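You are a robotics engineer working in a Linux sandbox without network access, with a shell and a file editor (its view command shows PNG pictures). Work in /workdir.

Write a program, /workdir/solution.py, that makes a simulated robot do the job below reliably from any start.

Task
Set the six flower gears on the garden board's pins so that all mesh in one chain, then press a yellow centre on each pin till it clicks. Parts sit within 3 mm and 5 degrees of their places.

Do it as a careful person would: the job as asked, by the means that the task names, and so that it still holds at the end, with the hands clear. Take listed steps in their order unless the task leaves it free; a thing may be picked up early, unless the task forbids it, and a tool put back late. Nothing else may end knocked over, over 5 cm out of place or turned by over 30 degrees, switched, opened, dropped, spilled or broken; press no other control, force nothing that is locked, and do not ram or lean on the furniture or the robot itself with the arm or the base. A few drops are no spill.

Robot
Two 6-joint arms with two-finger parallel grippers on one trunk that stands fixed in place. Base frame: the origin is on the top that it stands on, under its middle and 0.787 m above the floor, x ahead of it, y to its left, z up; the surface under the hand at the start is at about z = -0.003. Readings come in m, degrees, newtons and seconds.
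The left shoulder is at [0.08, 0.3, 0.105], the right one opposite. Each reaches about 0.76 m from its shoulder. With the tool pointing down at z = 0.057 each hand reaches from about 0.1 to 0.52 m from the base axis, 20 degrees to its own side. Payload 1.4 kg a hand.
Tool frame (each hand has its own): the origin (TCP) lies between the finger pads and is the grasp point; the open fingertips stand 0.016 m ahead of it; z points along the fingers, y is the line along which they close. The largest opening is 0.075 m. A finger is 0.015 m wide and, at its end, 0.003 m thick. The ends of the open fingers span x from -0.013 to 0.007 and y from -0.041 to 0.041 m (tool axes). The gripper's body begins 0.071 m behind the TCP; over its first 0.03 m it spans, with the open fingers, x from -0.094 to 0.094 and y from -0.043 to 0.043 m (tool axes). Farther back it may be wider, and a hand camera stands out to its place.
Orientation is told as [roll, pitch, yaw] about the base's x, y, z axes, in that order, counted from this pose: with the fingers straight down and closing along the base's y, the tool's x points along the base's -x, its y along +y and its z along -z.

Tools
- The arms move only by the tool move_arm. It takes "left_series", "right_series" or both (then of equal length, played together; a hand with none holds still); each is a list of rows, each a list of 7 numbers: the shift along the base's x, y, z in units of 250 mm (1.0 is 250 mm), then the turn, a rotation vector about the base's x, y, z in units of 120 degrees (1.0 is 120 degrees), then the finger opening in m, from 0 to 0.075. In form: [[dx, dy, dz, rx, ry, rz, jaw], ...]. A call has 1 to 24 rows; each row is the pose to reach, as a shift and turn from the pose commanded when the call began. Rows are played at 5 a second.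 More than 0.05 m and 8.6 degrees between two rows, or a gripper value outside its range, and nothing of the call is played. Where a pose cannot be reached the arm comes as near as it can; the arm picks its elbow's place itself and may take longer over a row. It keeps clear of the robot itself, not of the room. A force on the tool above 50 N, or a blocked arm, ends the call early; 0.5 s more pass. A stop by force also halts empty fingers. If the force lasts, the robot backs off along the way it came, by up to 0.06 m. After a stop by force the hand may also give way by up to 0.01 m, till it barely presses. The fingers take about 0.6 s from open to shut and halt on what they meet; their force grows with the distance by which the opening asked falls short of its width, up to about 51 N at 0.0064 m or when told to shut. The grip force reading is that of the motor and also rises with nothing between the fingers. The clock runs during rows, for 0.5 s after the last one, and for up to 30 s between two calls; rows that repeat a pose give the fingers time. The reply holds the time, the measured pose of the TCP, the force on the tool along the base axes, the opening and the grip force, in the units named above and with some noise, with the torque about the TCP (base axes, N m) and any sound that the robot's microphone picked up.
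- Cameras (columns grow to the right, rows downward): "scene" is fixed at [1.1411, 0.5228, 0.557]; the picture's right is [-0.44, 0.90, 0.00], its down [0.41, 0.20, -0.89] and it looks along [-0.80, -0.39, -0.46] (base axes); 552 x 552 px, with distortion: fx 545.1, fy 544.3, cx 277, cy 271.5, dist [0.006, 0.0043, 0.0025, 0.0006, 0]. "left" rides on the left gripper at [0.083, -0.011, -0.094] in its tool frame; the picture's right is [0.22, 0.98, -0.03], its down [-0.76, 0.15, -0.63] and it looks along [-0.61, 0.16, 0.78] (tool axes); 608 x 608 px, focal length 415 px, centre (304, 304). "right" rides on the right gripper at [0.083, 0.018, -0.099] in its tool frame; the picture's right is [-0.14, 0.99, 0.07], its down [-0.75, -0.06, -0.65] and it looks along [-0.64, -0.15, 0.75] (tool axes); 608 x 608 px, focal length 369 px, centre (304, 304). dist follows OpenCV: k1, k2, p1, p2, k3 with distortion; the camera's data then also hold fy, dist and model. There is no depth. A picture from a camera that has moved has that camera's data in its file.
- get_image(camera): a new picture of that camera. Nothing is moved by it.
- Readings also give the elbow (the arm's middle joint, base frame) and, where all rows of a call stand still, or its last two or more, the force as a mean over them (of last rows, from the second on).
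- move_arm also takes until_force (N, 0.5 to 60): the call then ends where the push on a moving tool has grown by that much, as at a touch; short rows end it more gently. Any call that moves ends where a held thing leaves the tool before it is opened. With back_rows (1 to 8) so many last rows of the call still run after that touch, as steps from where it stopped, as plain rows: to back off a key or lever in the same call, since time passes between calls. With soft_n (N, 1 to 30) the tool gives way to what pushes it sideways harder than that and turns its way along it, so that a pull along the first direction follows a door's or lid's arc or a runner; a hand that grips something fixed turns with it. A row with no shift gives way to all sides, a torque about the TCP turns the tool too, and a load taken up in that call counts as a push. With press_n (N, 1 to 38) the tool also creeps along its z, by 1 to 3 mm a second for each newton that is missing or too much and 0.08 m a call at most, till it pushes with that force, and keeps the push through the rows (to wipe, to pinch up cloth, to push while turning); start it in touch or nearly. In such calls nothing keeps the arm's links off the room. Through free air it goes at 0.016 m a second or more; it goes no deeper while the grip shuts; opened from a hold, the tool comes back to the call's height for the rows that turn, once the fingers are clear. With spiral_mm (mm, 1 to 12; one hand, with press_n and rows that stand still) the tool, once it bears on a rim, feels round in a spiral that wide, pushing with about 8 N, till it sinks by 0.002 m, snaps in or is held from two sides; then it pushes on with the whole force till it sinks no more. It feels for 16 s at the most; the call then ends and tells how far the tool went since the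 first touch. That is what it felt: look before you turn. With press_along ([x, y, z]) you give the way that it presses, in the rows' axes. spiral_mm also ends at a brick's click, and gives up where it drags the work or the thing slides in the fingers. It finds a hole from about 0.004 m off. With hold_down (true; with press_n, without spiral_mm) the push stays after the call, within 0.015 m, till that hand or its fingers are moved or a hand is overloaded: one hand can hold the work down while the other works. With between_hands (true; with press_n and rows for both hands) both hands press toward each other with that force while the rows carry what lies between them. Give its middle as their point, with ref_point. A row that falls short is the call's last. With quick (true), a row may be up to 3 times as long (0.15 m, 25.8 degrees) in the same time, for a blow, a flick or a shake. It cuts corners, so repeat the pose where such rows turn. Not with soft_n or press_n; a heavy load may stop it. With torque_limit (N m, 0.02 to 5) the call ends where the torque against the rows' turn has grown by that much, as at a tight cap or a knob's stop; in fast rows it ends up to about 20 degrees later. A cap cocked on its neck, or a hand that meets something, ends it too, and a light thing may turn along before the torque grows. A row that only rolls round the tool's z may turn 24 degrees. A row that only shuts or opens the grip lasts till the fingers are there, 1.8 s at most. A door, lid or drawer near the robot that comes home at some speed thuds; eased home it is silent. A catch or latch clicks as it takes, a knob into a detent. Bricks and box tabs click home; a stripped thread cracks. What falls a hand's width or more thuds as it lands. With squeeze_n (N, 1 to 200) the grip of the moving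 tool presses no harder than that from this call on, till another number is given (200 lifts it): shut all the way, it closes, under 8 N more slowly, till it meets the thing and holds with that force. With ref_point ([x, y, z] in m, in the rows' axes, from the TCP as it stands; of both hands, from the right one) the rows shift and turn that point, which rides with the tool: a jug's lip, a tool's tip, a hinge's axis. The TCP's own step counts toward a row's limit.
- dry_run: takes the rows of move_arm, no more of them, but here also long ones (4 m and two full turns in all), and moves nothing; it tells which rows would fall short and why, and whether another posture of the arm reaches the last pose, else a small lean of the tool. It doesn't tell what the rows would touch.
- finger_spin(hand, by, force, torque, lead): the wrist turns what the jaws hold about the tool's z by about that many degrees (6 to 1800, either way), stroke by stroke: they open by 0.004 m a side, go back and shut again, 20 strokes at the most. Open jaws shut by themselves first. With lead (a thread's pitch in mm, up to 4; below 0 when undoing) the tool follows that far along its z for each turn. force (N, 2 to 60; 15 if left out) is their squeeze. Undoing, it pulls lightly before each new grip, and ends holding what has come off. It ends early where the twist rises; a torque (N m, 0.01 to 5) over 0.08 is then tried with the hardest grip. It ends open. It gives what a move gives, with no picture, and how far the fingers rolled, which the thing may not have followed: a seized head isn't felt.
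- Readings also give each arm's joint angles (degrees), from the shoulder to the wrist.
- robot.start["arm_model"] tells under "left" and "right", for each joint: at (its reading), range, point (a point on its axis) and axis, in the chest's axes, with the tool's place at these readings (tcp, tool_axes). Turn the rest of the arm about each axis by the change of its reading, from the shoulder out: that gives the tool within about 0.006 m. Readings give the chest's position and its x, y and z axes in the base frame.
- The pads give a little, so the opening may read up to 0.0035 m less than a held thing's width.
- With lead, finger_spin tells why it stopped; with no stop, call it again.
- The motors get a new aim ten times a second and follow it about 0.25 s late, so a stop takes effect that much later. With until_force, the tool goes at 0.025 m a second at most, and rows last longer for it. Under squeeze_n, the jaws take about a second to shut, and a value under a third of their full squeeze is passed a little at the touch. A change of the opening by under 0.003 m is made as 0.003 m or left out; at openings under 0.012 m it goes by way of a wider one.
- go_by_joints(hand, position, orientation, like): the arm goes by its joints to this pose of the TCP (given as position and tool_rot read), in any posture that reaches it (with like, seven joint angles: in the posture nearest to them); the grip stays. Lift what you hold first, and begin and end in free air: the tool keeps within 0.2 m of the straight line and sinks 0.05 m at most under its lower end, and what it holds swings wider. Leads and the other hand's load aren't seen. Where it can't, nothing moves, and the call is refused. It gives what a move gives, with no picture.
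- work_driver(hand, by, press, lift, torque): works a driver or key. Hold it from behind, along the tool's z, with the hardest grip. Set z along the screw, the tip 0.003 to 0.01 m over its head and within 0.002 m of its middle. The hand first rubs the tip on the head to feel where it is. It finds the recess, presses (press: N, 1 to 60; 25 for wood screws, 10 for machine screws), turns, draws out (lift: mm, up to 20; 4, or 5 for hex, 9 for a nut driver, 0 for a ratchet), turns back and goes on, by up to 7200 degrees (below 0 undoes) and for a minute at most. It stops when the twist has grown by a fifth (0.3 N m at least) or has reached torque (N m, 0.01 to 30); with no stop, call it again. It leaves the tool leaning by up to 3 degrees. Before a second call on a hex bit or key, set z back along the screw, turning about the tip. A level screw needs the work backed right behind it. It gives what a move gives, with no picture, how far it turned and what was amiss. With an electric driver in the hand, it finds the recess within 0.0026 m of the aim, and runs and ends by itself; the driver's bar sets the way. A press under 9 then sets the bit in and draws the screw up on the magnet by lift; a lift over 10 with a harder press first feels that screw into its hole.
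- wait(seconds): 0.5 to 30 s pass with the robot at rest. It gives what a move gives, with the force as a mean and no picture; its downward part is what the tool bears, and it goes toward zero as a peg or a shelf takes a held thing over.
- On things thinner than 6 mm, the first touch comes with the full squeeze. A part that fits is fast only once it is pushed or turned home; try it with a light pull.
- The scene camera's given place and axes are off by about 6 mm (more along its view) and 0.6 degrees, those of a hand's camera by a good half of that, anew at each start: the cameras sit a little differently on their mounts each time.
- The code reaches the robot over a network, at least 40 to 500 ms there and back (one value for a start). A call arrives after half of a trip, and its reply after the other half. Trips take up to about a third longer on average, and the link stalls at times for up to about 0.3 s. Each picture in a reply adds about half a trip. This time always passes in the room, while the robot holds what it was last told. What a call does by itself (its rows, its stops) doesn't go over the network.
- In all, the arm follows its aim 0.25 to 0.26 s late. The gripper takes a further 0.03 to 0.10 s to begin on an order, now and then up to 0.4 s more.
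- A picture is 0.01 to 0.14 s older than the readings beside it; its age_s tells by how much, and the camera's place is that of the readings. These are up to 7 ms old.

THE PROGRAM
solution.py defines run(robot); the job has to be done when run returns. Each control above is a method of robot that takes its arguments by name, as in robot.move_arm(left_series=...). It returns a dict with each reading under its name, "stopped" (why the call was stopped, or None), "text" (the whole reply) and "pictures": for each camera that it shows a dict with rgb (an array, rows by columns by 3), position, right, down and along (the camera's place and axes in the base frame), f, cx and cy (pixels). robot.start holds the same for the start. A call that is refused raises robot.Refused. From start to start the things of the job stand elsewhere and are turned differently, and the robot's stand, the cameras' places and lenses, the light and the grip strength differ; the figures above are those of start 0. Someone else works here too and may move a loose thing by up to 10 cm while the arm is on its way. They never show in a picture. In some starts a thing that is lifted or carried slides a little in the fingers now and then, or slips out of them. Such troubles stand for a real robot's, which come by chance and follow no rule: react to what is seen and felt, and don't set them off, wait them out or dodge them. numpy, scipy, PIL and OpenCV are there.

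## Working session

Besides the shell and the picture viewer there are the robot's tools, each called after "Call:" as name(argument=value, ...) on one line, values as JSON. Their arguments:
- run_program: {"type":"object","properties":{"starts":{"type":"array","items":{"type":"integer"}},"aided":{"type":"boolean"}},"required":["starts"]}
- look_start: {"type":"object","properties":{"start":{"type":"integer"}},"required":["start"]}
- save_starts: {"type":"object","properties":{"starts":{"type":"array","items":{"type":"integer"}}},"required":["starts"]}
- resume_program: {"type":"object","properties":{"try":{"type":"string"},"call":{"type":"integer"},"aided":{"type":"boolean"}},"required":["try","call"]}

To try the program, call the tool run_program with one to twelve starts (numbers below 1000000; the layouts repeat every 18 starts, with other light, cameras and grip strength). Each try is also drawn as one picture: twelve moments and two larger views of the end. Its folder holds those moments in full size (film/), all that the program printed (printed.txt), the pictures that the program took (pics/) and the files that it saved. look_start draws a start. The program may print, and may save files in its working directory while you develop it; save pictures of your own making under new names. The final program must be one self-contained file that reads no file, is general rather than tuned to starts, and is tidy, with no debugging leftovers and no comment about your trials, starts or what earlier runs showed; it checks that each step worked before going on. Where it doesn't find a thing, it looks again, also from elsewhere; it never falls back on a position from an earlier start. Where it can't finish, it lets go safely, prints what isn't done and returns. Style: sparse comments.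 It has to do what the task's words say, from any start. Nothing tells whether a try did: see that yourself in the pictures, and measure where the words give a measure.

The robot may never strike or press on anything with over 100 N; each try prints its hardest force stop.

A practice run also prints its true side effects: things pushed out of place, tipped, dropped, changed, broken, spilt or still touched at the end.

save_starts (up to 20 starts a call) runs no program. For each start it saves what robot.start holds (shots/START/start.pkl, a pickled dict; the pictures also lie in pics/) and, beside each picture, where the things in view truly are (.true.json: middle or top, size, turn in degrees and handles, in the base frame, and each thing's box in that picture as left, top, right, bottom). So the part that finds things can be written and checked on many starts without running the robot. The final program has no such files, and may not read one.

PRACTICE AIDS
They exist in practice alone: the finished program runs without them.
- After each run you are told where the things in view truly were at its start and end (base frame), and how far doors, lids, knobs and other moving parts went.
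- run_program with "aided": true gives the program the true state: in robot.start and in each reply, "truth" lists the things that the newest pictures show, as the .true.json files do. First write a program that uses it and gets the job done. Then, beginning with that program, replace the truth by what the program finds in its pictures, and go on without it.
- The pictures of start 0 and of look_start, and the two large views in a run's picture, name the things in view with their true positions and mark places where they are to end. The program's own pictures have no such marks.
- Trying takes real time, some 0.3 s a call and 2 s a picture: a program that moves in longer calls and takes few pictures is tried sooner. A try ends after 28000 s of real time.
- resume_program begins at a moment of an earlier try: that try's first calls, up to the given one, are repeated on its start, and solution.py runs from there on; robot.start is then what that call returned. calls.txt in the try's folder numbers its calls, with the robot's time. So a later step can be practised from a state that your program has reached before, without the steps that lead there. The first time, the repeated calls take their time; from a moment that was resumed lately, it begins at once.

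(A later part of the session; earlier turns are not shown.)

```bash
cd /workdir && cat src/room.py src/arm.py
```

```text
# ---------------------------------------------------------------- what is on the table

SWIVEL = np.eye(6)[0]
NEAR_SWEEP, FAR_SWEEP = np.array([0, -18, 94, 83, 58, 110.0]), np.array([0, 15, 55, 80, 120, -105.0])
SWEEP = [NEAR_SWEEP + SWIVEL * a for a in range(-100, 39, 23)] + [FAR_SWEEP + SWIVEL * a for a in range(55, -26, -20)]
PARKED = np.array([-25, -8, 80, 80, 90, 0.0])
MAST = solid((0.02, 0), 1.0, 0.05)


def table_grid(step):
    return np.stack(np.meshgrid(np.arange(-0.05, 0.85, step), np.arange(-0.85, 0.85, step)), -1)


def mosaic(views, images, grid, z):
    """The mean of images over the views, laid on the level z."""
    total, weight = 0, 0.3
    for view, image in zip(views, images):
        uv = view.project(flat3(grid, z))
        seen = view.sees(uv)[..., None]
        total, weight = total + sample(image, uv).reshape(grid.shape[:2] + (-1,)) * seen, weight + seen
    return (total / weight).astype(np.float32)


def tall_things(views, table):
    """Heights over a grid of what stands up: places that, seen from any side, hide the table behind them."""
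    grid = table_grid(0.008)

    def shades():
        return (np.log(blur(view.smooth, 2) + 25) for view in views)

    def layer(images, z):
        spots = [view.project(flat3(grid, z)) for view in views]
        return (np.array([sample(image, uv) for image, uv in zip(images, spots)]),
                np.array([view.sees(uv) for view, uv in zip(views, spots)]))

    def middle(colours, seen):
        ranked = np.sort(np.where(seen[..., None], colours, 9), axis=0)
        return np.take_along_axis(ranked, (seen.sum(0) // 2)[None, ..., None], 0)[0]

    def differs(change):
        return length(change - 0.7 * change.mean(-1, keepdims=True))

    colours, seen = layer(shades(), table)
    gains = np.zeros((len(views), 1, 1, 3), np.float32)
    for _ in range(4):
        ground = middle(colours - gains, seen)
        gains[:, 0, 0] = [np.median((c - ground)[s], axis=0) if s.any() else np.zeros(3) for c, s in zip(colours, seen)]
    odd = []
    for view, shade, gain in zip(views, shades(), gains):
        pixels = np.stack(np.meshgrid(*map(np.arange, view.size)), -1)
        cells = (view.on_plane(pixels, table)[..., :2] - grid[0, 0]) / 0.008
        odd.append(np.clip(differs(shade - gain - sample(ground, cells)) / 0.1 - 1, 0, 1))
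    levels, evidence = np.arange(0.04, 0.24, 0.012), []
    for level in levels:
        values, seen = layer(odd, table + level)
        evidence.append(blur((values * seen).sum(0) / (seen.sum(0) + 1), 0.8) - 0.42)
    standing = np.cumsum(evidence, axis=0)
    heights = levels[(standing >= 0.9 * standing.max(0)).argmax(0)]
    return grid, heights * (standing[:5].max(0) > 0.3) * (standing.max(0) > 0.6)


def part_solids(part, pose):
    hulls = [apply(pose, hull) for hull in part.hulls()]
    return [solid(h.mean(0), h[:, 2].max(), length((h - h.mean(0))[:, :2]).max()) for h in hulls]


class Item:
    """A gear or centre: pose is where it lies, if that is known; seat is its pose on the board once it is on a pin."""

    def __init__(self, part):
        self.part, self.pose, self.seat = part, None, None
        self.last_place, self.blocked_yaws = None, []

    def lose(self, place):
        self.pose, self.seat, self.last_place = None, None, place


class Room:
    def __init__(self, arms):
        self.arms, self.board, self.sights = arms, None, []
        self.table, self.items = 0.0, []
        self.clutter, self.lowest_look = [], 0.25

    def placed(self, without=()):
        """The items whose places are known, with their poses."""
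        poses = [(item, item.pose if item.seat is None else self.board.pose @ item.seat) for item in self.items]
        return [(item, pose) for item, pose in poses if pose is not None and item not in without]

    def solids(self, without=()):
        board, found = self.board, [MAST, solid((0, 0), self.table - 0.003, 2)] + self.clutter
        if board:
            found.append(solid(board.pose[:, 3], board.pose[2, 3], 0.004, board.half, bearing(board.pose[:, 0])))
            found += [solid(p, p[2] + board.pin_height, PIN_RADIUS) for p in apply(board.pose, board.pins)]
        return found + [s for item, pose in self.placed(without) for s in part_solids(item.part, pose)]

    def screened(self, view, pose):
        """The view without the pins, hubs and centres that stand between the camera and a part at pose."""
        board, view = self.board, copy(view)
        hulls = [apply(board.pose, cylinder(PIN_RADIUS, HUB_TOP, board.pin_height) + pin) for pin in board.pins]
        hulls += [apply(place, hull) for item, place in self.placed() if length((place - pose)[:3, 3]) > 12 * MM
                  for hull in item.part.hulls()[isinstance(item.part, Gear):]]
        view.hide([apply(inv(view.pose), hull) for hull in hulls if hull[:, 2].max() > pose[2, 3] + 12 * MM
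                   and length(hull.mean(0) - view.pose[:3, 3]) < length((pose - view.pose)[:3, 3])])
        return view

    def park(self, arm):
        if np.abs(arm.q - PARKED).max() > 5:
            arm.travel(PARKED, self.solids())

    def go(self, arm, posture, without=()):
        for other in self.arms:
            if other is not arm:
                self.park(other)
        arm.travel(posture, self.solids(without))

    def sweep(self, arm):
        """Views of all the table on the arm's side; each sweep takes them from other places than the one before."""
        views, shift = [], (0, 9, -7)[arm.sweeps % 3]
        arm.sweeps += 1
        for posture in SWEEP:
            self.go(arm, posture + shift * SWIVEL)
            views.append(arm.look())
        return views

    def peer(self, arm, target, roll, nearest):
        """A view of target, from no nearer than nearest, with the wrist rolled; None if there is no place for it."""
        gripper, solids, yaw = arm.gripper(), self.solids(), bearing(target - arm.chain.foot)
        for farther, aside, lean, sideways in product((0, 0.05, 0.1, 0.16, 0.24), (0, 0.25, -0.25), range(0, 41, 10), (0.2, 0)):
            axes = tool_axes(yaw, lean) @ rot([sideways * roll * RAD, 0, 0]) @ spin(roll)
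            sight = unit(np.array([aside, -0.3, 1])) * (nearest + farther)
            goal = frame(axes, target - axes @ apply(arm.mount, sight))
            if goal[2, 3] > self.lowest_look and (goal @ arm.mount)[2, 3] - target[2] > 0.5 * length(sight):
                q = arm.posture(goal)
                if q is not None and clearance(arm.balls(q, gripper), solids) > 0.03 and arm.route(q, solids):
                    self.go(arm, q)
                    return arm.look()
        return None

    def spot_board(self, views):
        """The board's rough place: where most of the table is green."""
        grid = table_grid(0.01)
        green = blur(mosaic(views, (looks_green(v).astype(np.float32) for v in views), grid, BOARD_HEIGHT), 6)
        if green.max() < 0.15:
            raise Trouble("the garden board isn't in view")
        return flat3(grid.reshape(-1, 2)[green.argmax()], BOARD_HEIGHT)

    def map_board(self, views, spot):
        """Starts the map from the fullest view of the board and adds the others."""
        rectangles = sorted(((*print_rectangle(v, spot), v) for v in views), key=lambda r: -r[0])
        rectangles = [r for r in rectangles if r[0] > 0.15 * rectangles[0][0]]
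        if not rectangles:
            raise Trouble("the garden board isn't in view")
        full = [r for r in rectangles if r[0] > 0.9 * rectangles[0][0]]
        _, pose, scale, first = min(full, key=lambda r: length(r[3].pose[:3, 3] - spot))
        board = self.board = Board(pose, scale)
        sight = board.locate(first, board.locate(first, inv(pose) @ first.pose, 0.02, 5).camera, 0.015, 4)
        board.absorb(sight)
        self.sights, waiting = [sight], [r[3] for r in rectangles if r[3] is not first]
        for shift, turn in ((0.03, 5), (0.01, 2)):
            waiting = [view for view in waiting if not self.add_sight(view, shift, turn)]
            board.adjust(self.sights, 2)
            self.calibrate()

    def add_sight(self, view, shift, turn):
        board = self.board
        view.update()
        sight = board.recognise(view, board.pose, shift, turn)
        if not sight:
            return False
        board.absorb(sight)
        self.sights.append(sight)
        if len(self.sights) in (2, 4, 7):
            board.adjust(self.sights, 1)
        return True

    def calibrate(self):
        """Fits the arms' errors and the board's size so that all sights agree on one level board."""
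        count = len(Chain.ERROR_SPREAD)
        spread = np.r_[Chain.ERROR_SPREAD, Chain.ERROR_SPREAD, 0.01, 0.1]
        doubt = np.array([np.hypot(board_doubt(s), np.r_[[0.4 * MM + 0.001 * length(s.camera[:3, 3])] * 3, [0.002] * 3])
                          for s in self.sights])

        def residuals(y):
            x, poses = y * spread, []
            for s in self.sights:
                arm, seen = s.view.arm, inv(s.camera)
                error = x[self.arms.index(arm) * count:][:count]
                seen[:3, 3] *= 1 + x[-1]
                T = arm.chain.true_pose(s.view.q, error) @ arm.mount @ seen
                poses.append(np.r_[T[:3, 3] - UP * (0.02 + x[-2]), T[2, :2], bearing(T[:3, 0]) * RAD])
            poses = np.array(poses)
            # Only changes from sight to sight count sideways, so a board that was moved makes one outlier.
            slides = wrap(np.diff(poses, axis=0), 2 * math.pi) / np.hypot(doubt[1:], doubt[:-1])
            # In its first posture a tool lies within a few millimetres of where it is read.
            firsts = [(arm.chain.true_pose(arm.first, x[k * count:][:count]) - arm.chain.forward(arm.first)[0])[:3, 3]
                      for k, arm in enumerate(self.arms)]
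            return np.r_[(poses / doubt)[:, 2:5].ravel(), slides[:, [0, 1, 5]].ravel()], np.r_[y, np.ravel(firsts) / 0.004]

        y = np.r_[self.arms[0].error, self.arms[1].error, 0, 0] / spread
        y, _ = fit(lambda y: (residuals(y)[0] / 6, y), y, 4, 1e-3)
        y, _ = fit(residuals, y, 6, 1e-3)
        dbg('calibrate', len(self.sights), residuals(y)[0].std())
        x = y * spread
        self.arms[0].error, self.arms[1].error = x[:count], x[count:2 * count]
        self.board.rescale(1 + x[-1])
        self.board.pose[2, 3] = 0.02 + x[-2]
        for s in self.sights:
            s.camera[:3, 3] *= 1 + x[-1]
            s.view.update()
        self.board.place(self.sights[-1])

    def find(self, views, parts):
        """For each of parts, the places where the views show one like it, best first."""
        grid = table_grid(0.003)
        colours = mosaic(views, (np.dstack([p.colour(v) for p in parts]) for v in views), grid, self.table + 0.014)
        results = []
        for k, part in enumerate(parts):
            size, found = part.radius / 0.003, []
            blobs = blur(colours[..., k], size / 2) - blur(colours[..., k], 1.3 * size)
            for col, row in maxima(blobs, 0.02, 7)[:5 if isinstance(part, Gear) else 24]:
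                place = flat3(grid[row, col], self.table + 0.003)
                if self.board.beyond(place) < 0:
                    place[2] = self.board.pose[2, 3] + 0.003
                match = self.confirm(views, part, frame(None, place))
                if match and all(length((match.pose - other.pose)[:2, 3]) > 1.5 * part.radius for other in found):
                    found.append(match)
            results.append(sorted(found, key=lambda f: -f.quality))
        return results

    def confirm(self, views, part, guess):
        def handicap(view):
            hidden = 1 - view.sees(view.project(apply(guess, circle(12) * (part.radius + 0.01)))).mean()
            way = view.pose[:3, 3] - guess[:3, 3]
            return way @ way / way[2] + hidden + 9 * (hidden > 0.5)

        fits = []
        for view in sorted((v for v in views if handicap(v) < 9), key=handicap)[:3]:
            match = part.locate(view, inv(view.pose) @ guess, [0.02, 0.02, 0.004, 0.2, 0.2], 0.016, True)
            fits.append(Record(pose=view.pose @ match.pose, quality=match.quality) if match else Record(quality=0))
            if len(fits) == 2 and max(f.quality for f in fits) < 0.4:
                break
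        fits.sort(key=lambda f: -f.quality)
        quality = np.mean([f.quality for f in fits[:2]]) if fits else 0
        return Record(pose=fits[0].pose, quality=quality) if quality > 0.2 else None

    def renew(self, views):
        """Updates where the loose items lie."""
        def near(pose, others, distance):
            return any(length((pose - other)[:2, 3]) < distance for other in others)

        def in_view(pose):
            return any(v.sees(v.project(pose[:3, 3]), 30) and length((v.pose - pose)[:3, 3]) < 0.45 for v in views)

        loose = [item for item in self.items if item.seat is None]
        parts = list(dict.fromkeys(item.part for item in loose))
        for part, found in zip(parts, self.find(views, parts)):
            dbg('found', part.name, [round(f.quality, 2) for f in found[:8]])
            mine = [item for item in loose if item.part is part]
            known = [item.pose for item in mine if item.pose is not None]
            taken = [self.board.pose @ item.seat for item in self.items if item.seat is not None and item.part is part]
            taken += [item.pose for item in loose if part is self.cap and item.part is not part and item.pose is not None]
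            places = []
            for pose in [p for p in known if not in_view(p)] + [f.pose for f in found if f.quality > 0.5] + known:
                if not near(pose, places + taken, 1.5 * part.radius):
                    places.append(pose)
            for item, pose in zip(sorted(mine, key=lambda i: i.pose is None), places + [None] * len(mine)):
                item.pose = pose

    def seek(self, item):
        """Looks for item round its last place, then all over the table."""
        place, views = item.last_place, []
        arms = sorted(self.arms, key=lambda arm: 0 if place is None else length(place - arm.chain.foot))
        for everywhere, arm in product([False, True][place is None:], arms):
            views += self.sweep(arm) if everywhere else filter(None, [self.peer(arm, place, r, 0.28) for r in (-80, 80)])
            if views:
                self.renew(views)
            if item.pose is not None:
                return
        raise Trouble(f"the {item.part.name} is nowhere to be seen")

    def seek_board(self):
        board = self.board
        for arm, roll in product(sorted(self.arms, key=lambda arm: -length(arm.q - PARKED)), (80, -80, 0, 50, -50)):
            view = self.peer(arm, board.pose[:3, 3], roll, 0.33)
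            if view is None:
                continue
            view.hide(arm.held_hulls())
            area, pose, _ = print_rectangle(view, board.pose[:3, 3])
            if area:
                yaw = bearing(board.pose[:, 0])
                pose = frame(spin(yaw + wrap(bearing(pose[:, 0]) - yaw, 90)), pose[:3, 3])
                for guess in [board.pose] + [pose @ frame(spin(turn)) for turn in (0, 180, 90, -90)]:
                    sight = board.recognise(view, guess, 0.03, 5)
                    if sight:
                        dbg('board found', view.number, len(sight.seen), len(sight.uv))
                        return board.place(sight)
                board.pose = pose
        raise Trouble("the garden board isn't in view")

    def survey(self):
        self.board = None
        for arm in self.arms:
            arm.play(arm.steps([arm.aim, arm.lifted(arm.q, 0.2, 1), arm.lifted(arm.q, 0.3, 1)], 0.035))
        views = self.sweep(self.arms[0]) + self.sweep(self.arms[1])
        spot = self.spot_board(views)
        views += filter(None, [self.peer(arm, spot, roll, 0.33) for arm in self.arms[::-1] for roll in (-100, -65, 65, 100)])
        self.map_board(views, spot)
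        board = self.board
        board.choose_pins(self.sights)
        self.table = board.pose[2, 3] - BOARD_HEIGHT * board.pin_height / PIN_HEIGHT
        for view in views:
            view.update()
        self.gears, self.cap = [Gear(colour, board.part_scale()) for colour in board.colours], Cap(board.part_scale())
        self.items = [Item(part) for part in self.gears + [self.cap] * len(board.pins)]
        self.renew(views)
        self.find_clutter(views)

    def find_clutter(self, views):
        grid, heights = tall_things(views, self.table)
        cells = flat3(grid)
        known = self.board.beyond(cells) < 0.012
        for item in self.items:
            if item.pose is not None:
                known |= length(cells - flat3(item.pose[:3, 3])) < item.part.radius + 0.015
        for arm in self.arms:
            known |= length(cells - arm.chain.foot) < 0.09
        count, labels = cv2.connectedComponents(((heights > 0) & ~known).astype(np.uint8))
        self.clutter, self.lowest_look = [], 0.1
        for cell in (labels == k for k in range(1, count)):
            centre, size, angle = cv2.minAreaRect(grid[cell].astype(np.float32))
            if cell.sum() >= 4:
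                self.clutter.append(solid(centre, self.table + np.percentile(heights[cell], 70), 0.006, np.array(size) / 2, angle))
        dbg('clutter', np.round(self.clutter, 2)[:, [0, 1, 2, 4, 5]].tolist() if self.clutter else '')


# ---------------------------------------------------------------- the arms

OPEN = 0.075
LIMITS = np.array([[-125, 100], [-60, 112], [20, 168], [-85, 85], [30, 150], [-112, 112]])
READY = np.array([0, 25, 75, 80, 90, 0.0])
STIFFNESS = np.array([80, 80, 80, 10, 10, 10]) * RAD


def within_limits(q, margin):
    return q is not None and ((q > LIMITS[:, 0] + margin) & (q < LIMITS[:, 1] - margin)).all()


def string_of_balls(a, b, radius, count):
    return np.c_[np.linspace(a, b, count), np.full(count, radius)]


def gripper_balls(width, eye):
    corners = [box((back, (back + front) / 2, front), (0, thick), (z,)) * MM + [0, width / 2, 0]
               for z, back, front, thick in FINGER_SECTIONS]
    finger = np.vstack([np.linspace(a, b, n) for a, b, n in zip(corners, corners[1:], (5, 3, 2))]).reshape(-1, 3)
    fingers = np.vstack([finger, finger * [1, -1, 1]])
    body = box((-0.08, -0.04, 0), (-0.04, 0, 0.04), (-0.078,))
    return np.vstack([np.c_[fingers, np.zeros(len(fingers))], np.c_[body, np.full(len(body), 0.025)],
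                      string_of_balls([-0.044, 0, -0.11], [-0.044, 0, -0.19], 0.036, 3),
                      np.r_[eye[:3, 3] - 0.008 * eye[:3, 2], 0.018]])


class Arm:
    """Postures are joint readings; poses are where the tool truly is, by the calibration."""

    def __init__(self, robot, side):
        self.robot, self.side = robot, side
        self.chain = Chain(robot.start["arm_model"][side], np.array(robot.start["chest position"]))
        self.error, self.trim = np.zeros(len(Chain.ERROR_SPREAD)), np.zeros(6)
        self.jaw, self.held, self.grip = OPEN, None, None
        self.sweeps, self.clicked = 0, False
        self.note(robot.start)
        self.aim = self.first = self.q
        view = View(robot.start["pictures"][side])
        self.told_mount = inv(self.chain.forward(self.q)[0]) @ view.pose
        self.mount, self.mount_miss = find_mount(view, self.told_mount, self.width)

    def note(self, reply):
        roll, pitch, yaw = reply[self.side + "_tool_rot"]
        axes = spin(yaw) @ rot([0, pitch * RAD, 0]) @ rot([roll * RAD, 0, 0]) @ FINGERS_DOWN
        coarse = np.array(reply[self.side + "_joint angles"])[Chain.JOINTS]
        fine = self.chain.solve(frame(axes, reply[self.side + "_position"]), coarse)
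        self.q = coarse if fine is None else fine
        self.width = reply[self.side + "_width"]
        self.load = np.r_[reply[self.side + "_contact_force"], reply[self.side + "_wrist_torque"]]
        self.clicked |= any(word in str(reply.get("heard")) for word in ("snap", "click"))
        self.reply = reply

    def pose(self, q=None):
        return self.chain.true_pose(self.q if q is None else q, self.error)

    def posture(self, goal, near=None, margin=0.0):
        """The joint readings that give the pose goal, or None."""
        if near is None:
            near = READY + np.eye(6)[0] * bearing(goal[:3, 3] - self.chain.foot) * self.chain.axis[0, 2]
        q = self.chain.readings_for(goal, self.error, near)
        if within_limits(q, margin) and self.room_at_foot(q) > 3 * MM * margin:
            return q if within_limits(self.chain.solve(goal, q), margin) else None
        return None

    def room_at_foot(self, q):
        ends = apply(self.chain.forward(q)[0], [self.mount[:3, 3], np.zeros(3)])
        return clearance(np.c_[ends, [0.1, 0.1]], [solid(self.chain.foot, 0.115, 0)])

    def reach(self, goal):
        q = self.posture(goal, margin=-2.5)
        if q is None:
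            raise Trouble(f"the {self.side} hand can't reach {goal[:3, 3].round(3)}")
        return q

    def balls(self, q, gripper):
        """Centres and radii of balls that fill the arm; gripper has those in the tool's frame."""
        T, p, _ = self.chain.forward(q + self.chain.offsets(q, self.error))
        stand = self.chain.stand(self.error)
        T, p = stand @ T, apply(stand, p)
        links = [string_of_balls(p[1], p[2], 0.04, 6)[1:], string_of_balls(p[2], p[3], 0.042, 6), np.r_[p[4], 0.055]]
        return np.vstack([np.c_[apply(T, gripper[:, :3]), gripper[:, 3]]] + links)

    def gripper(self):
        balls = gripper_balls(max(self.width, self.jaw), self.mount)
        if self.held is None:
            return balls
        skin = apply(self.grip, cylinder(self.held.radius, 0, self.held.height / 2))
        return np.vstack([balls, np.c_[skin, np.zeros(len(skin))], np.r_[self.grip[:3, 3], 0]])

    def look(self):
        view = View(self.robot.get_image(camera=self.side)["pictures"][self.side], self)
        view.update()
        view.hide([apply(inv(self.mount), hull) for hull in gripper_hulls(self.width)])
        return view

    def grips(self, part):
        return abs(self.width + 1.2 * MM - part.grip_width) < 3 * MM

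    def held_hulls(self):
        return [apply(inv(self.mount) @ self.grip, hull) for hull in self.held.hulls()] if self.held else []

    def play(self, postures, **options):
        """Commands one posture a row."""
        for first in range(0, len(postures), 24):
            part = postures[first:first + 24]
            origin = self.chain.forward(self.aim)[0]
            poses = [self.chain.forward(q)[0] for q in part]
            rows = [np.r_[(T - origin)[:3, 3] / 0.25, rotvec(T[:3, :3] @ origin[:3, :3].T) / RAD / 120, self.jaw].tolist()
                    for T in poses]
            try:
                self.note(self.robot.move_arm(**{self.side + "_series": rows}, **options))
            except self.robot.Refused as refusal:
                raise Trouble(f"a move was refused: {refusal}")
            why = self.reply["stopped"] or next((key for key in self.reply if "out of reach" in key), None)
            self.aim = self.q if why else part[-1]
            if why:
                raise Trouble(f"the {self.side} hand was stopped: {why}")

    def steps(self, stations, step):
        """Postures along straight lines in joint space, no more than step apart at the tool."""
        postures = []
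        for a, b in zip(stations, stations[1:]):
            speeds = np.array([(b - a) * RAD @ self.chain.motions(q)[1] for q in np.linspace(a, b, 4)])
            count = max(length(speeds[:, :3]).max() / step, length(speeds[:, 3:]).max() / (7 * RAD), 1)
            postures += list(np.linspace(a, b, math.ceil(count) + 1)[1:])
        return postures

    def lifted(self, q, height, reach):
        """A posture over q at that height and within that reach, with as little extra lean as it takes."""
        T = self.pose(q)
        out = flat3(T[:3, 3]) - self.chain.foot
        for extra in range(0, 50, 6):
            axes = rot(np.cross(unit(out), UP) * extra * RAD) @ T[:3, :3]
            for radius in min(length(out), reach) - np.array([0, 0.03, 0.06]):
                found = self.posture(frame(axes, self.chain.foot + unit(out) * radius + UP * max(height, T[2, 3])), q)
                if found is not None:
                    return found
        return q

    def route(self, goal, solids):
        """The lowest way to the posture goal that keeps clear of solids, or None."""
        gripper, best = self.gripper(), None
        ends = [self.balls(q, gripper) for q in (self.q, goal)]
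        gaps = [clearance(end, solids) for end in ends]
        straight = [(0, 1)] if min(end[0, 2] for end in ends) > 0.06 else []
        for height, reach in straight + list(product((0.11, 0.14, 0.18, 0.24, 0.3), (1, 0.4, 0.3))):
            over = [self.lifted(q, height, reach) for q in (self.q, goal)] if height else []
            postures = self.steps([self.aim] + over + [goal], 0.025 if self.held else 0.035)
            spare = 1.0
            for q in postures:
                balls = self.balls(q, gripper)
                needed = min([0.02] + [gap + 0.2 * length(balls[0] - end[0]) - 0.004 for gap, end in zip(gaps, ends)])
                spare = min(spare, clearance(balls, solids) - needed, 3 * (self.room_at_foot(q) + 0.008))
            if best is None or spare > best[0]:
                best = spare, postures
            if spare >= 0:
                break
        return best[1] if best[0] > -0.018 else None

    def travel(self, goal, solids):
        postures = self.route(goal, solids)
        if postures is None:
            raise Trouble(f"no free way for the {self.side} arm")
        self.trim = np.zeros(6)
        self.play(postures + [goal])

    def glide(self, goal, step=6 * MM):
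        """Goes straight to the pose goal."""
        start = self.pose()
        shift, turn = (goal - start)[:3, 3], rotvec(goal[:3, :3] @ start[:3, :3].T)
        count = math.ceil(max(length(shift) / step, length(turn) / (3 * RAD), 1))
        trim = self.trim * (shift[2] < 0)
        self.play([self.reach(frame(rot(turn * t) @ start[:3, :3], start[:3, 3] + shift * t)) + trim
                   for t in np.arange(1, count + 1) / count])

    def settle(self, goal):
        """Comes down onto goal with a fading wobble, so that the joints' friction leaves the same small error."""
        q, over = self.reach(goal), self.reach(raised(goal, 8 * MM))
        course = [(1, 0.7), (1, -0.6), (0.85, 0.45), (0.7, -0.3), (0.55, 0.2), (0.4, -0.1), (0.2, 0), (0, 0)]
        postures = [q + (over - q) * up + wobble * np.array([1, 0, 1, 1.5, 1.5, 1.5]) + self.trim for up, wobble in course]
        self.play(self.steps([self.aim, postures[0]], 0.015) + postures[1:])
        self.trim = np.clip(self.trim + 0.6 * (q - self.q), -1.5, 1.5)

    def press(self, place, force):
        """Held up at the pose place, pushes straight down: each soft joint is led on by its torque over its stiffness."""
        q = self.reach(place)
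        true = self.chain.solve(place, q)
        lead = np.clip(-force * self.chain.motions(true)[1][:, 2] / STIFFNESS,
                       LIMITS[:, 0] - 2.5 - np.minimum(q, true), LIMITS[:, 1] + 2.5 - np.maximum(q, true))
        self.play(self.steps([self.aim, q + lead], 8 * MM) + [q + lead] * 2)

    def set_jaw(self, jaw, **options):
        self.jaw = float(np.clip(jaw, 0, OPEN))
        self.play([self.aim] * 2, **options)


def solid(place, top, radius, half=(0, 0), yaw=0.0):
    """An upright rounded box that reaches down without end."""
    return [place[0], place[1], top, radius, half[0], half[1], math.cos(yaw * RAD), math.sin(yaw * RAD)]


def clearance(balls, solids):
    x, y, top, radius, half_x, half_y, cos, sin = np.asarray(solids).T
    dx, dy = balls[:, :1] - x, balls[:, 1:2] - y
    u, v = np.abs(dx * cos + dy * sin) - half_x, np.abs(dy * cos - dx * sin) - half_y
    beside = np.hypot(np.maximum(u, 0), np.maximum(v, 0)) + np.minimum(np.maximum(u, v), 0) - radius
    above = balls[:, 2:3] - top
    gaps = np.hypot(np.maximum(beside, 0), np.maximum(above, 0)) + np.minimum(np.maximum(beside, above), 0)
    return (gaps - balls[:, 3:]).min()
```

```bash
cd /workdir && cat src/board.py src/log.py build.sh ed.py tr.sh lg.sh
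```

```text
# ---------------------------------------------------------------- the board

# Sizes are those of a set whose gears have a module of 5 mm; the set's scale is measured.
PRINT_HALF = np.array([146.7, 81.85]) * MM
WASHER_RADIUS, WASHER_HEIGHT = 8.5 * MM, 1.0 * MM
PIN_RADIUS, PIN_HEIGHT, BOARD_HEIGHT = 3.8 * MM, 32.8 * MM, 25 * MM
DARK, LIGHT, WASHER = 0, 1, 2


def greenness(rgb):
    return (rgb[..., 1] - np.maximum(rgb[..., 0], rgb[..., 2])) / (rgb[..., 1] + 15)


def looks_green(view):
    return (view.hue > 70) & (view.hue < 148) & (view.sat > 0.18)


def print_mask(view, region):
    """The board's green print, where it reaches into region, and how green it is."""
    green = greenness(blur(view.smooth, 0.8))
    seed = region & view.clear & looks_green(view)
    if seed.sum() < 300:
        return np.zeros_like(seed), 0.0
    level = np.median(green[seed])
    mask = shrink((green > 0.35 * level) & (view.hue < 158) & (view.sat > 0.45 * np.median(view.sat[seed])), 1)
    count, labels = cv2.connectedComponents((grow(mask, 1) & view.clear).astype(np.uint8))
    inside, area = np.bincount(labels[seed], minlength=count), np.bincount(labels.ravel())
    keep = (inside > 100) & (inside > 0.3 * area)
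    keep[0] = False
    return keep[labels], level


def print_edges(view, mask):
    contours, _ = cv2.findContours(mask.astype(np.uint8), cv2.RETR_EXTERNAL, cv2.CHAIN_APPROX_NONE)
    rims = [c[:, 0].astype(float) for c in contours if len(c) > 30]
    if not rims:
        return np.zeros((0, 2)), np.zeros((0, 2))
    uv = np.vstack(rims)[::5]
    t = np.vstack([np.roll(c, -5, 0) - np.roll(c, 5, 0) for c in rims])[::5]
    length = np.linalg.norm(t, axis=1, keepdims=True) + 1e-9
    n = np.c_[-t[:, 1], t[:, 0]] / length
    steps = np.arange(-3, 3.1, 0.25)
    line = uv[:, None] + steps[:, None] * n[:, None]
    tint = view.smooth[..., 1] - view.smooth[..., 0]
    offset, height = peak(sample(tint, line - n[:, None]) - sample(tint, line + n[:, None]), steps)
    good = (sample(tint, uv + 3 * n) < 0) & view.sees(uv + 4 * n, 3) & view.sees(uv - 4 * n, 3)
    good &= (height > 8) & (length[:, 0] > 9)
    return (uv + offset[:, None] * n)[good], n[good]


def maxima(response, floor, spacing):
    rows, cols = np.nonzero((response > floor) & (response >= cv2.dilate(response, np.ones((spacing, spacing)))))
    order = np.argsort(-response[rows, cols])
    return np.c_[cols, rows][order]


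def mesh_distances(colours):
    teeth = np.array([GEARS[colour][0] for colour in colours])
    return (teeth[1:] + teeth[:-1]) * MODULE / 2


def board_doubt(sight):
    """How far the board's pose may be off by this sight: shifts and turns in its own axes."""
    R, p = sight.camera[:3, :3], sight.camera[:3, 3]
    J = np.block([[R, np.cross(p, R.T).T], [np.zeros((3, 3)), R]])
    return np.sqrt(np.diag(J @ sight.cov @ J.T))


def print_rectangle(view, near):
    """The area, pose and scale of the green print round the point near, from this view alone."""
    mask, _ = print_mask(view, view.cover([apply(inv(view.pose), near + 0.12 * circle(12))]))
    grid = near + flat3(np.stack(np.meshgrid(*[np.arange(-0.26, 0.26, 0.002)] * 2), -1))
    points = grid[view.lookup(mask, view.project(grid))]
    if len(points) < 500:
        return 0.0, None, None
    centre, size, angle = cv2.minAreaRect(points[:, :2].astype(np.float32))
    pose = frame(spin(angle + 90 * (size[0] < size[1])), [*centre, near[2]])
    return len(points) * 0.002 ** 2, pose, max(size) / 2 / PRINT_HALF[0]


class Board:
    """A map of the board's top (outline, flecks, washers) that a camera is located against."""

    def __init__(self, pose, scale):
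        self.pose, self.scale, self.pin_height = pose, scale, PIN_HEIGHT
        self.half, self.lost = PRINT_HALF * scale, False
        self.marks, self.kinds = np.zeros((0, 3)), np.zeros(0, int)
        self.pins, self.colours = np.zeros((0, 3)), []

    def rescale(self, factor):
        self.scale, self.half = self.scale * factor, self.half * factor
        self.marks, self.pins, self.pin_height = self.marks * factor, self.pins * factor, self.pin_height * factor

    def beyond(self, points):
        return (np.abs(apply(inv(self.pose), points)[..., :2]) - self.half).max(-1)

    def share_seen(self, view):
        uv = view.project(apply(self.pose, box(*[np.linspace(-h, h, 9) for h in self.half], (0,))))
        return view.sees(uv).mean()

    def place(self, sight):
        """Lays the board level where the sight has it."""
        seen = sight.view.pose @ inv(sight.camera)
        middle = self.marks[sight.index].mean(0)
        R = spin(bearing(seen[:3, 0]))
        self.pose, self.lost = frame(R, flat3(apply(seen, middle) - R @ middle, self.pose[2, 3])), False

    def choose_pins(self, sights):
        """Takes the pins from the map and gives each the gear that its neighbours' distances call for, in chain order."""
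        votes = self.votes * (self.kinds == WASHER) * (np.abs(self.marks[:, 1]) < 0.67 * self.half[1])
        if (votes > 0).sum() < len(GEARS):
            raise Trouble("not all pins of the board are in view")
        pins = flat3(self.marks[np.argsort(-votes)[:len(GEARS)]])
        pins = pins[np.argsort(pins[:, 0])]

        def misfit(colours):
            return np.abs(length(np.diff(pins, axis=0)) - self.scale * mesh_distances(colours)).max()

        colours = min(permutations(GEARS), key=misfit)
        if misfit(colours) > 1.2 * MM:
            raise Trouble("the gears don't fit the pins as they were seen")
        order = -1 if colours[0] == CRANKED else 1
        self.pins, self.colours = pins[::order], colours[::order]
        heights = np.concatenate([self.pin_heights(sight) for sight in sights])
        self.pin_height = np.median(heights) if len(heights) > 3 else PIN_HEIGHT * self.scale
        dbg('pins', self.colours, misfit(colours) / MM, len(heights), self.scale, self.part_scale().round(3).tolist())

    def part_scale(self):
        across = length(np.diff(self.pins, axis=0)).sum() / mesh_distances(self.colours).sum()
        return np.array([across, across, self.pin_height / PIN_HEIGHT])

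    def pin_heights(self, sight):
        view, to_camera = sight.view, inv(sight.camera)
        tint, heights = view.smooth @ np.float32([-1, 2, -1]), np.arange(25, 42, 0.1) * MM
        away = self.pins + UP * PIN_HEIGHT - sight.camera[:3, 3]
        far_side = self.pins + unit(flat3(away)) * 0.85 * PIN_RADIUS * self.scale
        line = view.pixels(apply(to_camera, far_side[:, None] + UP * heights[:, None]))
        up = unit(line[:, -1:] - line[:, :1])
        height, rise = peak(sample(tint, line + up) - sample(tint, line - up), heights, 1.2 * MM)
        return height[view.sees(line).all(1) & (rise > 10) & (length(line[:, -1] - line[:, 0]) > 11)]

    def rim_points(self, view, to_camera, image, centres, radii, count):
        """Steepest rise of image along spokes round each centre."""
        spokes = circle(count)
        line = view.pixels(apply(to_camera, centres[:, None, None] + spokes[:, None] * radii[:, None]))
        out = line[:, :, -1] - line[:, :, 0]
        out /= np.linalg.norm(out, axis=-1, keepdims=True) + 1e-9
        rise = sample(image, line + out[:, :, None]) - sample(image, line - out[:, :, None])
        radius, height = peak(rise * (1 - 30 * (radii - radii[0])), radii, 1.2 * MM)
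        rim = spokes * radius[..., None]
        return rim[..., :2], height, view.pixels(apply(to_camera, centres[:, None] + rim)) + 2.5 * out

    def flecks(self, view, to_camera, mask, centres, sign):
        shade = sign * np.log(view.smooth @ np.float32([0.45, 0.35, 0.2]) + 10)
        good = np.ones(len(centres), bool)
        for _ in range(2):
            rim, height, outside = self.rim_points(view, to_camera, shade, centres, np.arange(0.5, 9.5, 0.2) * MM, 20)
            x, y = rim[..., 0] / MM, rim[..., 1] / MM
            A = np.stack([x * x, x * y, y * y, x, y], -1)
            k = np.linalg.solve(A.transpose(0, 2, 1) @ A + 1e-9 * np.eye(5), A.sum(1)[..., None])
            miss = np.sqrt(((A @ k - 1) ** 2).mean((1, 2))) / 2
            a, b, c, d, e = k[..., 0].T
            det = np.maximum(4 * a * c - b * b, 1e-9)
            shift = np.c_[b * e - 2 * c * d, b * d - 2 * a * e] / det[:, None]
            good &= np.abs(shift).max(1) < 5
            centres = centres + flat3(np.clip(shift, -5, 5)) * MM
        typical = np.median(height, 1)
        good &= (miss < 0.075) & (typical > 0.03) & (height.min(1) > 0.25 * typical)
        good &= (view.lookup(mask, outside).mean(1) > 0.85) & view.sees(outside).all(1)
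        return centres[good]

    def washers(self, view, to_camera, mask, centres):
        rgb = view.smooth
        tint = (2 * rgb[..., 1] - rgb[..., 0] - rgb[..., 2]) / blur(rgb[..., 1] + 10, 5)
        eye, size = inv(to_camera)[:3, 3], WASHER_RADIUS * self.scale
        spokes, found = circle(48)[:, :2], []
        for centre in flat3(centres, WASHER_HEIGHT * self.scale / 2):
            for span in (0.35, 0.2):
                radii = size * np.linspace(1 - span, 1 + span, 31)
                rim, height, outside = (v[0] for v in self.rim_points(view, to_camera, tint, centre[None], radii, 48))
                use = view.lookup(mask, outside) & (spokes @ unit((centre - eye)[:2]) < 0.78)
                use &= height > max(0.03, 0.35 * np.percentile(height, 80))
                A, radius, w = np.c_[spokes, np.ones(48)], np.linalg.norm(rim, axis=1), use * 1.0
                for _ in range(4):
                    k = np.linalg.lstsq(A * w[:, None], radius * w, rcond=None)[0]
                    w = use / np.sqrt(1 + ((A @ k - radius) / (0.3 * MM)) ** 2)
                centre = centre + flat3(k)
            if (use & (np.abs(A @ k - radius) < 0.6 * MM)).sum() >= 27 and abs(k[2] / size - 1) < 0.15:
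                found.append(centre)
        return np.array(found).reshape(-1, 3)

    def features(self, view, camera, mask):
        """Pixels and kinds of the flecks and washers in view."""
        step, corner = 0.8 * MM, -self.half - 0.02
        to_camera = inv(camera)
        grid = np.stack(np.meshgrid(*[np.arange(c, -c, step) for c in corner]), -1)
        uv = view.pixels(apply(to_camera, flat3(grid)))
        top, green, seen = sample(view.smooth, uv), view.lookup(mask, uv).astype(np.float32), view.sees(uv)
        shade = np.log(top @ np.float32([0.45, 0.35, 0.2]) + 10)
        spot = (blur(shade, 2.2) - blur(shade, 5)) * (blur(green, 7) > 0.5) * seen
        r = np.hypot(*np.mgrid[-18:19, -18:19]) * step / (WASHER_RADIUS * self.scale)
        inner, outer = (r > 0.45) & (r < 0.9), (r > 1.15) & (r < 1.45)
        tint = np.clip((2 * top[..., 1] - top[..., 0] - top[..., 2]) / (top[..., 1] + 10), 0, None)
        tint = np.minimum(tint / (0.8 * np.median(tint[green > 0]) + 1e-6), 1) if green.any() else green
        ring = cv2.filter2D(tint * green, -1, outer / outer.sum()) - cv2.filter2D(tint, -1, inner / inner.sum())
        pixels, kinds = [], []
        for kind, response, floor in ((DARK, -spot, 0.02), (LIGHT, spot, 0.015), (WASHER, ring * seen, 0.35)):
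            centres = flat3(corner + step * maxima(response, floor, 15 if kind == WASHER else 7)[:120])
            if len(centres) and kind == WASHER:
                centres = self.washers(view, to_camera, mask, centres[:12])
            elif len(centres):
                centres = self.flecks(view, to_camera, mask, centres, 1 if kind == DARK else -1)
            for i, c in enumerate(centres):
                if i == 0 or np.linalg.norm(centres[:i] - c, axis=1).min() > 2 * MM:
                    pixels.append(view.pixels(apply(to_camera, c)))
                    kinds.append(kind)
        return np.array(pixels).reshape(-1, 2), np.array(kinds, int)

    def edge_misses(self, view, camera, uv, side, half=None):
        half = self.half if half is None else half
        ends = apply(inv(camera), flat3(np.array([[1, -1], [1, 1], [-1, 1], [-1, -1], [1, -1]]) * half))
        lines = np.cross(ends[:-1], ends[1:])
        lines *= view.f[0] / np.linalg.norm(lines[:, :2], axis=1, keepdims=True)
        return (view.rays(uv) * lines[side]).sum(1)

    def match_edges(self, view, camera, uv, n, slack):
        along = np.c_[-n[:, 1], n[:, 0]]
        p = view.on_plane(uv, 0, camera)
        t = view.on_plane(uv + along, 0, camera) - p
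        facing = (np.arctan2(t[:, 1], t[:, 0]) / RAD + 90) / 90
        side = np.round(facing).astype(int) % 4
        good = (np.abs(facing - np.round(facing)) < 0.25) & ((np.abs(p[:, :2]) - self.half).max(1) < 0.02 + slack * MM)
        good &= np.abs(self.edge_misses(view, camera, uv, side)) < slack
        return uv[good], side[good]

    def match_marks(self, view, camera, uv, kinds, slack):
        if not len(uv) or not len(self.marks):
            return np.zeros(0, int), np.zeros(0, int)
        gap = np.linalg.norm(uv[:, None] - view.pixels(apply(inv(camera), self.marks)), axis=2)
        gap[kinds[:, None] != self.kinds] = 1e9
        seen = np.nonzero(gap.min(1) < slack)[0]
        return seen, gap.argmin(1)[seen]

    def slides(self, view, camera, uv, kinds, reach):
        """Camera poses, slid along the board, that lay most features on the map."""
        points, options = view.on_plane(uv, 0, camera), []
        i, j = np.nonzero(kinds[:, None] == self.kinds)
        for turn in np.arange(-4, 4.1, 2) if len(i) else ():
            R, middle = rot(UP * turn * RAD), points.mean(0)
            turned = frame(R, middle - R @ middle)
            gaps = flat3(self.marks[j] - apply(turned, points)[i])
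            gaps = gaps[np.linalg.norm(gaps, axis=1) < reach]
            if len(gaps):
                votes = np.exp(-(np.linalg.norm(gaps[:, None] - gaps, axis=2) / (2.5 * MM)) ** 2).sum(1)
                options.append((votes.max(), frame(None, gaps[votes.argmax()]) @ turned @ camera))
        return [pose for _, pose in sorted(options, key=lambda o: -o[0])[:2]]

    def locate(self, view, guess, shift=0.005, turn=1.5, hints=()):
        """The camera's pose over the board, from a guess good to about shift (m) and turn (degrees).

        Each hint is a point in the board's frame and where it was seen in the camera's.
        """
        hinted, hints = np.reshape(hints, (-1, 2, 3)).transpose(1, 0, 2)
        corners = box(*[np.linspace(-h, h, 9) for h in self.half + shift], (0,))
        mask, _ = print_mask(view, view.cover([apply(inv(guess), corners)]))
        rim, normals = print_edges(view, mask)
        spread = np.r_[[shift] * 3, [turn * RAD] * 3]

        def solve(x, edges, marks, pixels, noise):
            def residuals(y):
                camera = nudged(guess, y)
                miss = (view.pixels(apply(inv(camera), marks)) - pixels).ravel()
                astray = (apply(camera, hints) - hinted).ravel() / (0.7 * MM)
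                return np.r_[self.edge_misses(view, camera, *edges) / (noise + 0.8), miss / noise, astray], y / spread
            return fit(residuals, x, 4)

        x, none = np.zeros(6), np.zeros((0, 3))
        for slack in [s for s in (120, 60, 30, 15, 6) if s < 15 + 4000 * shift]:
            x, _ = solve(x, self.match_edges(view, nudged(guess, x), rim, normals, slack), none, none[:, :2], slack / 6)
        rough = nudged(guess, x)
        uv, kinds = self.features(view, rough, mask)
        best = None
        for camera in [rough] + self.slides(view, rough, uv, kinds, 0.01 + 2 * shift):
            change = inv(guess) @ camera
            x = np.r_[change[:3, 3], rotvec(change[:3, :3])]
            for slack in (8, 4, 2):
                edges = self.match_edges(view, nudged(guess, x), rim, normals, slack + 0.5)
                seen, index = self.match_marks(view, nudged(guess, x), uv, kinds, slack)
                x, cov = solve(x, edges, self.marks[index], uv[seen], slack / 6)
            camera = nudged(guess, x)
            seen, index = self.match_marks(view, camera, uv, kinds, 1.5)
            if best is None or len(seen) > len(best.seen):
                best = Record(view=view, camera=camera, cov=cov, edges=edges, uv=uv, kinds=kinds, seen=seen, index=index)
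            if len(seen) >= 0.8 * len(uv):
                break
        return best

    def recognise(self, view, pose, shift, turn):
        """The sight in a wide view of the board, which lies roughly at pose; None where too few marks agree."""
        sight = self.locate(view, self.locate(view, inv(pose) @ view.pose, shift, turn).camera, 0.01, 3)
        return sight if len(sight.seen) >= max(6, 0.4 * len(sight.uv)) else None

    def absorb(self, sight):
        fresh = np.setdiff1d(np.arange(len(sight.uv)), self.match_marks(sight.view, sight.camera, sight.uv, sight.kinds, 4)[0])
        for i in fresh:
            z = WASHER_HEIGHT * self.scale / 2 if sight.kinds[i] == WASHER else 0.0
            mark = sight.view.on_plane(sight.uv[i], z, sight.camera)
            if (np.abs(mark[:2]) < self.half).all():
                self.marks, self.kinds = np.vstack([self.marks, mark]), np.r_[self.kinds, sight.kinds[i]]

    def adjust(self, sights, least):
        """Bundle adjustment of the map and the sights; drops marks seen in fewer than least sights."""
        def rematch():
            for s in sights:
                s.seen, s.index = self.match_marks(s.view, s.camera, s.uv, s.kinds, 3)
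            return np.bincount(np.concatenate([s.index for s in sights]), minlength=len(self.marks))

        keep = rematch() >= least
        self.marks, self.kinds = self.marks[keep], self.kinds[keep]
        self.votes = rematch()
        size = 2 * len(self.marks) + 1
        for _ in range(3):
            H, g, blocks = np.eye(size) / 0.01 ** 2, np.zeros(size), []
            H[-1, -1] = 1 / (0.5 * MM) ** 2
            for s in sights:
                def misses(x):
                    camera = nudged(s.camera, x)
                    marks = s.view.pixels(apply(inv(camera), self.marks[s.index] + [x[6], x[7], 0])) - s.uv[s.seen]
                    edges = self.edge_misses(s.view, camera, *s.edges, self.half + [0, x[8]])
                    return np.r_[marks.ravel() / 0.3, edges / 1.2, x[:3] / 0.02, x[3:6] / 0.1]

                r = misses(np.zeros(9))
                w = 1 / np.sqrt(1 + (r / 2) ** 2)
                J = np.array([misses(d) - r for d in np.eye(9) * 1e-6]).T / 1e-6 * w[:, None]
                shared, rows = np.zeros((len(r), size)), np.arange(2 * len(s.index))
                shared[:, -1] = J[:, 8]
                for k in (0, 1):
                    shared[rows, 2 * np.repeat(s.index, 2) + k] = J[rows, 6 + k]
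                own = np.linalg.pinv(J[:, :6])
                reduced = shared - J[:, :6] @ (own @ shared)
                H, g = H + reduced.T @ reduced, g - reduced.T @ (r * w)
                blocks.append((own, r * w, shared))
            step = np.linalg.solve(H, g)
            self.marks = self.marks + flat3(step[:-1].reshape(-1, 2))
            self.half = self.half + [0, step[-1]]
            for s, (own, r, shared) in zip(sights, blocks):
                s.camera, s.cov = nudged(s.camera, -own @ (r + shared @ step)), own @ own.T


import pickle, traceback, time as _time, zlib
LOG, MOVES, LINES = [], [], []
_print=print
def print(*a):
    if not str(a[0]).startswith('Setback'): _print(*a)
class Tap:
    def __init__(s,robot): s.r=robot; s.start=robot.start; s.Refused=robot.Refused; s.n=0; s.time=0
    def get_image(s,**k):
        s.n+=1; s.last=s.r.get_image(**k); return s.last
    def move_arm(s,**k):
        s.n+=1; r=s.r.move_arm(**k); s.time=r['time']; return r
    def __getattr__(s,n):
        s.n+=1; return getattr(s.r,n)
def dbg(*a):
    LINES.append('%d %.0f '%(dbg.tap.n,dbg.tap.time)+' '.join(str(round(float(x),3) if isinstance(x,float) else x) for x in a).replace('np.float64',''))
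dbg.note=lambda view,**k: view.log.update(k)
_look,_play,_run=Arm.look,Arm.play,run
def look(self):
    v=_look(self); r=self.robot.last; pic=dict(r['pictures'][self.side])
    pic['rgb']=cv2.imencode('.png',np.ascontiguousarray(pic['rgb'],np.uint8),[cv2.IMWRITE_PNG_COMPRESSION,1])[1]
    v.log=dict(side=self.side,q=self.q,pic=pic,truth=r.get('truth'),width=self.width,call=self.robot.n,error=self.error,mount=self.mount,
        tag='/'.join(f.name for f in traceback.extract_stack()[-4:-1]),held=self.held and self.held.name,grip=self.grip)
    v.number=len(LOG); LOG.append(v.log); return v
def play(self,postures,**k):
    try: return _play(self,postures,**k)
    finally: MOVES.append(dict(side=self.side,aim=self.aim,q=self.q,load=self.load,call=self.robot.n,rows=len(postures),jaw=self.jaw,
        reply={a:b for a,b in self.reply.items() if a not in('pictures','truth','arm_model')},tag='/'.join(f.name for f in traceback.extract_stack()[-4:-1])))
Arm.look,Arm.play=look,play
def run(robot):
    dbg.tap=Tap(robot); t0=_time.process_time()
    try: _run(dbg.tap)
    except Exception: dbg(traceback.format_exc()); print(traceback.format_exc()[-400:])
    finally:
        b=dbg.job.room.board; dbg('cpu',_time.process_time()-t0,'pictures',len(LOG))
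        open('dbg.txt','w').write('\n'.join(LINES)+'\n')
        pickle.dump(dict(start=robot.start,log=LOG,moves=MOVES,board=b and vars(b)),open('log.pkl','wb'))
#!/bin/bash
# build.sh dev [extra] : with logging ; build.sh final : clean
cd /workdir
F="src/kin.py src/view.py src/board.py src/parts.py src/arm.py src/room.py src/job.py"
if [ "$1" = final ]; then cat $F | grep -vE '^\s*dbg[(.]' > solution.py; else cat $F $2 src/log.py > solution.py; fi
python -m py_compile solution.py && wc -l solution.py
def sub(f,*pairs):
    s=open(f'/workdir/src/{f}.py').read()
    for a,b in zip(pairs[::2],pairs[1::2]):
        assert s.count(a)==1,(f,a,s.count(a)); s=s.replace(a,b)
    open(f'/workdir/src/{f}.py','w').write(s)
def span(f,a,b,new):
    s=open(f'/workdir/src/{f}.py').read(); assert s.count(a)==1,(f,a,s.count(a)); i=s.index(a); j=s.index(b,i+1) if b else len(s)
    open(f'/workdir/src/{f}.py','w').write(s[:i]+new+s[j:])
#!/bin/bash
# tr.sh run [before] [max] : context of the troubles
grep -B${2:-3} -m${3:-6} TROUBLE /workdir/runs/$1/dbg.txt | tr -d ',()' | cut -c1-150
#!/bin/bash
# lg.sh run pattern [from-pattern]
grep -E '^[0-9]+ [0-9]+ ' /workdir/runs/$1/dbg.txt | sed -n "/${3:-.}/,\$p" | cut -d' ' -f3- | grep -E "^($2)" | tr -d ',()' | cut -c1-220
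```

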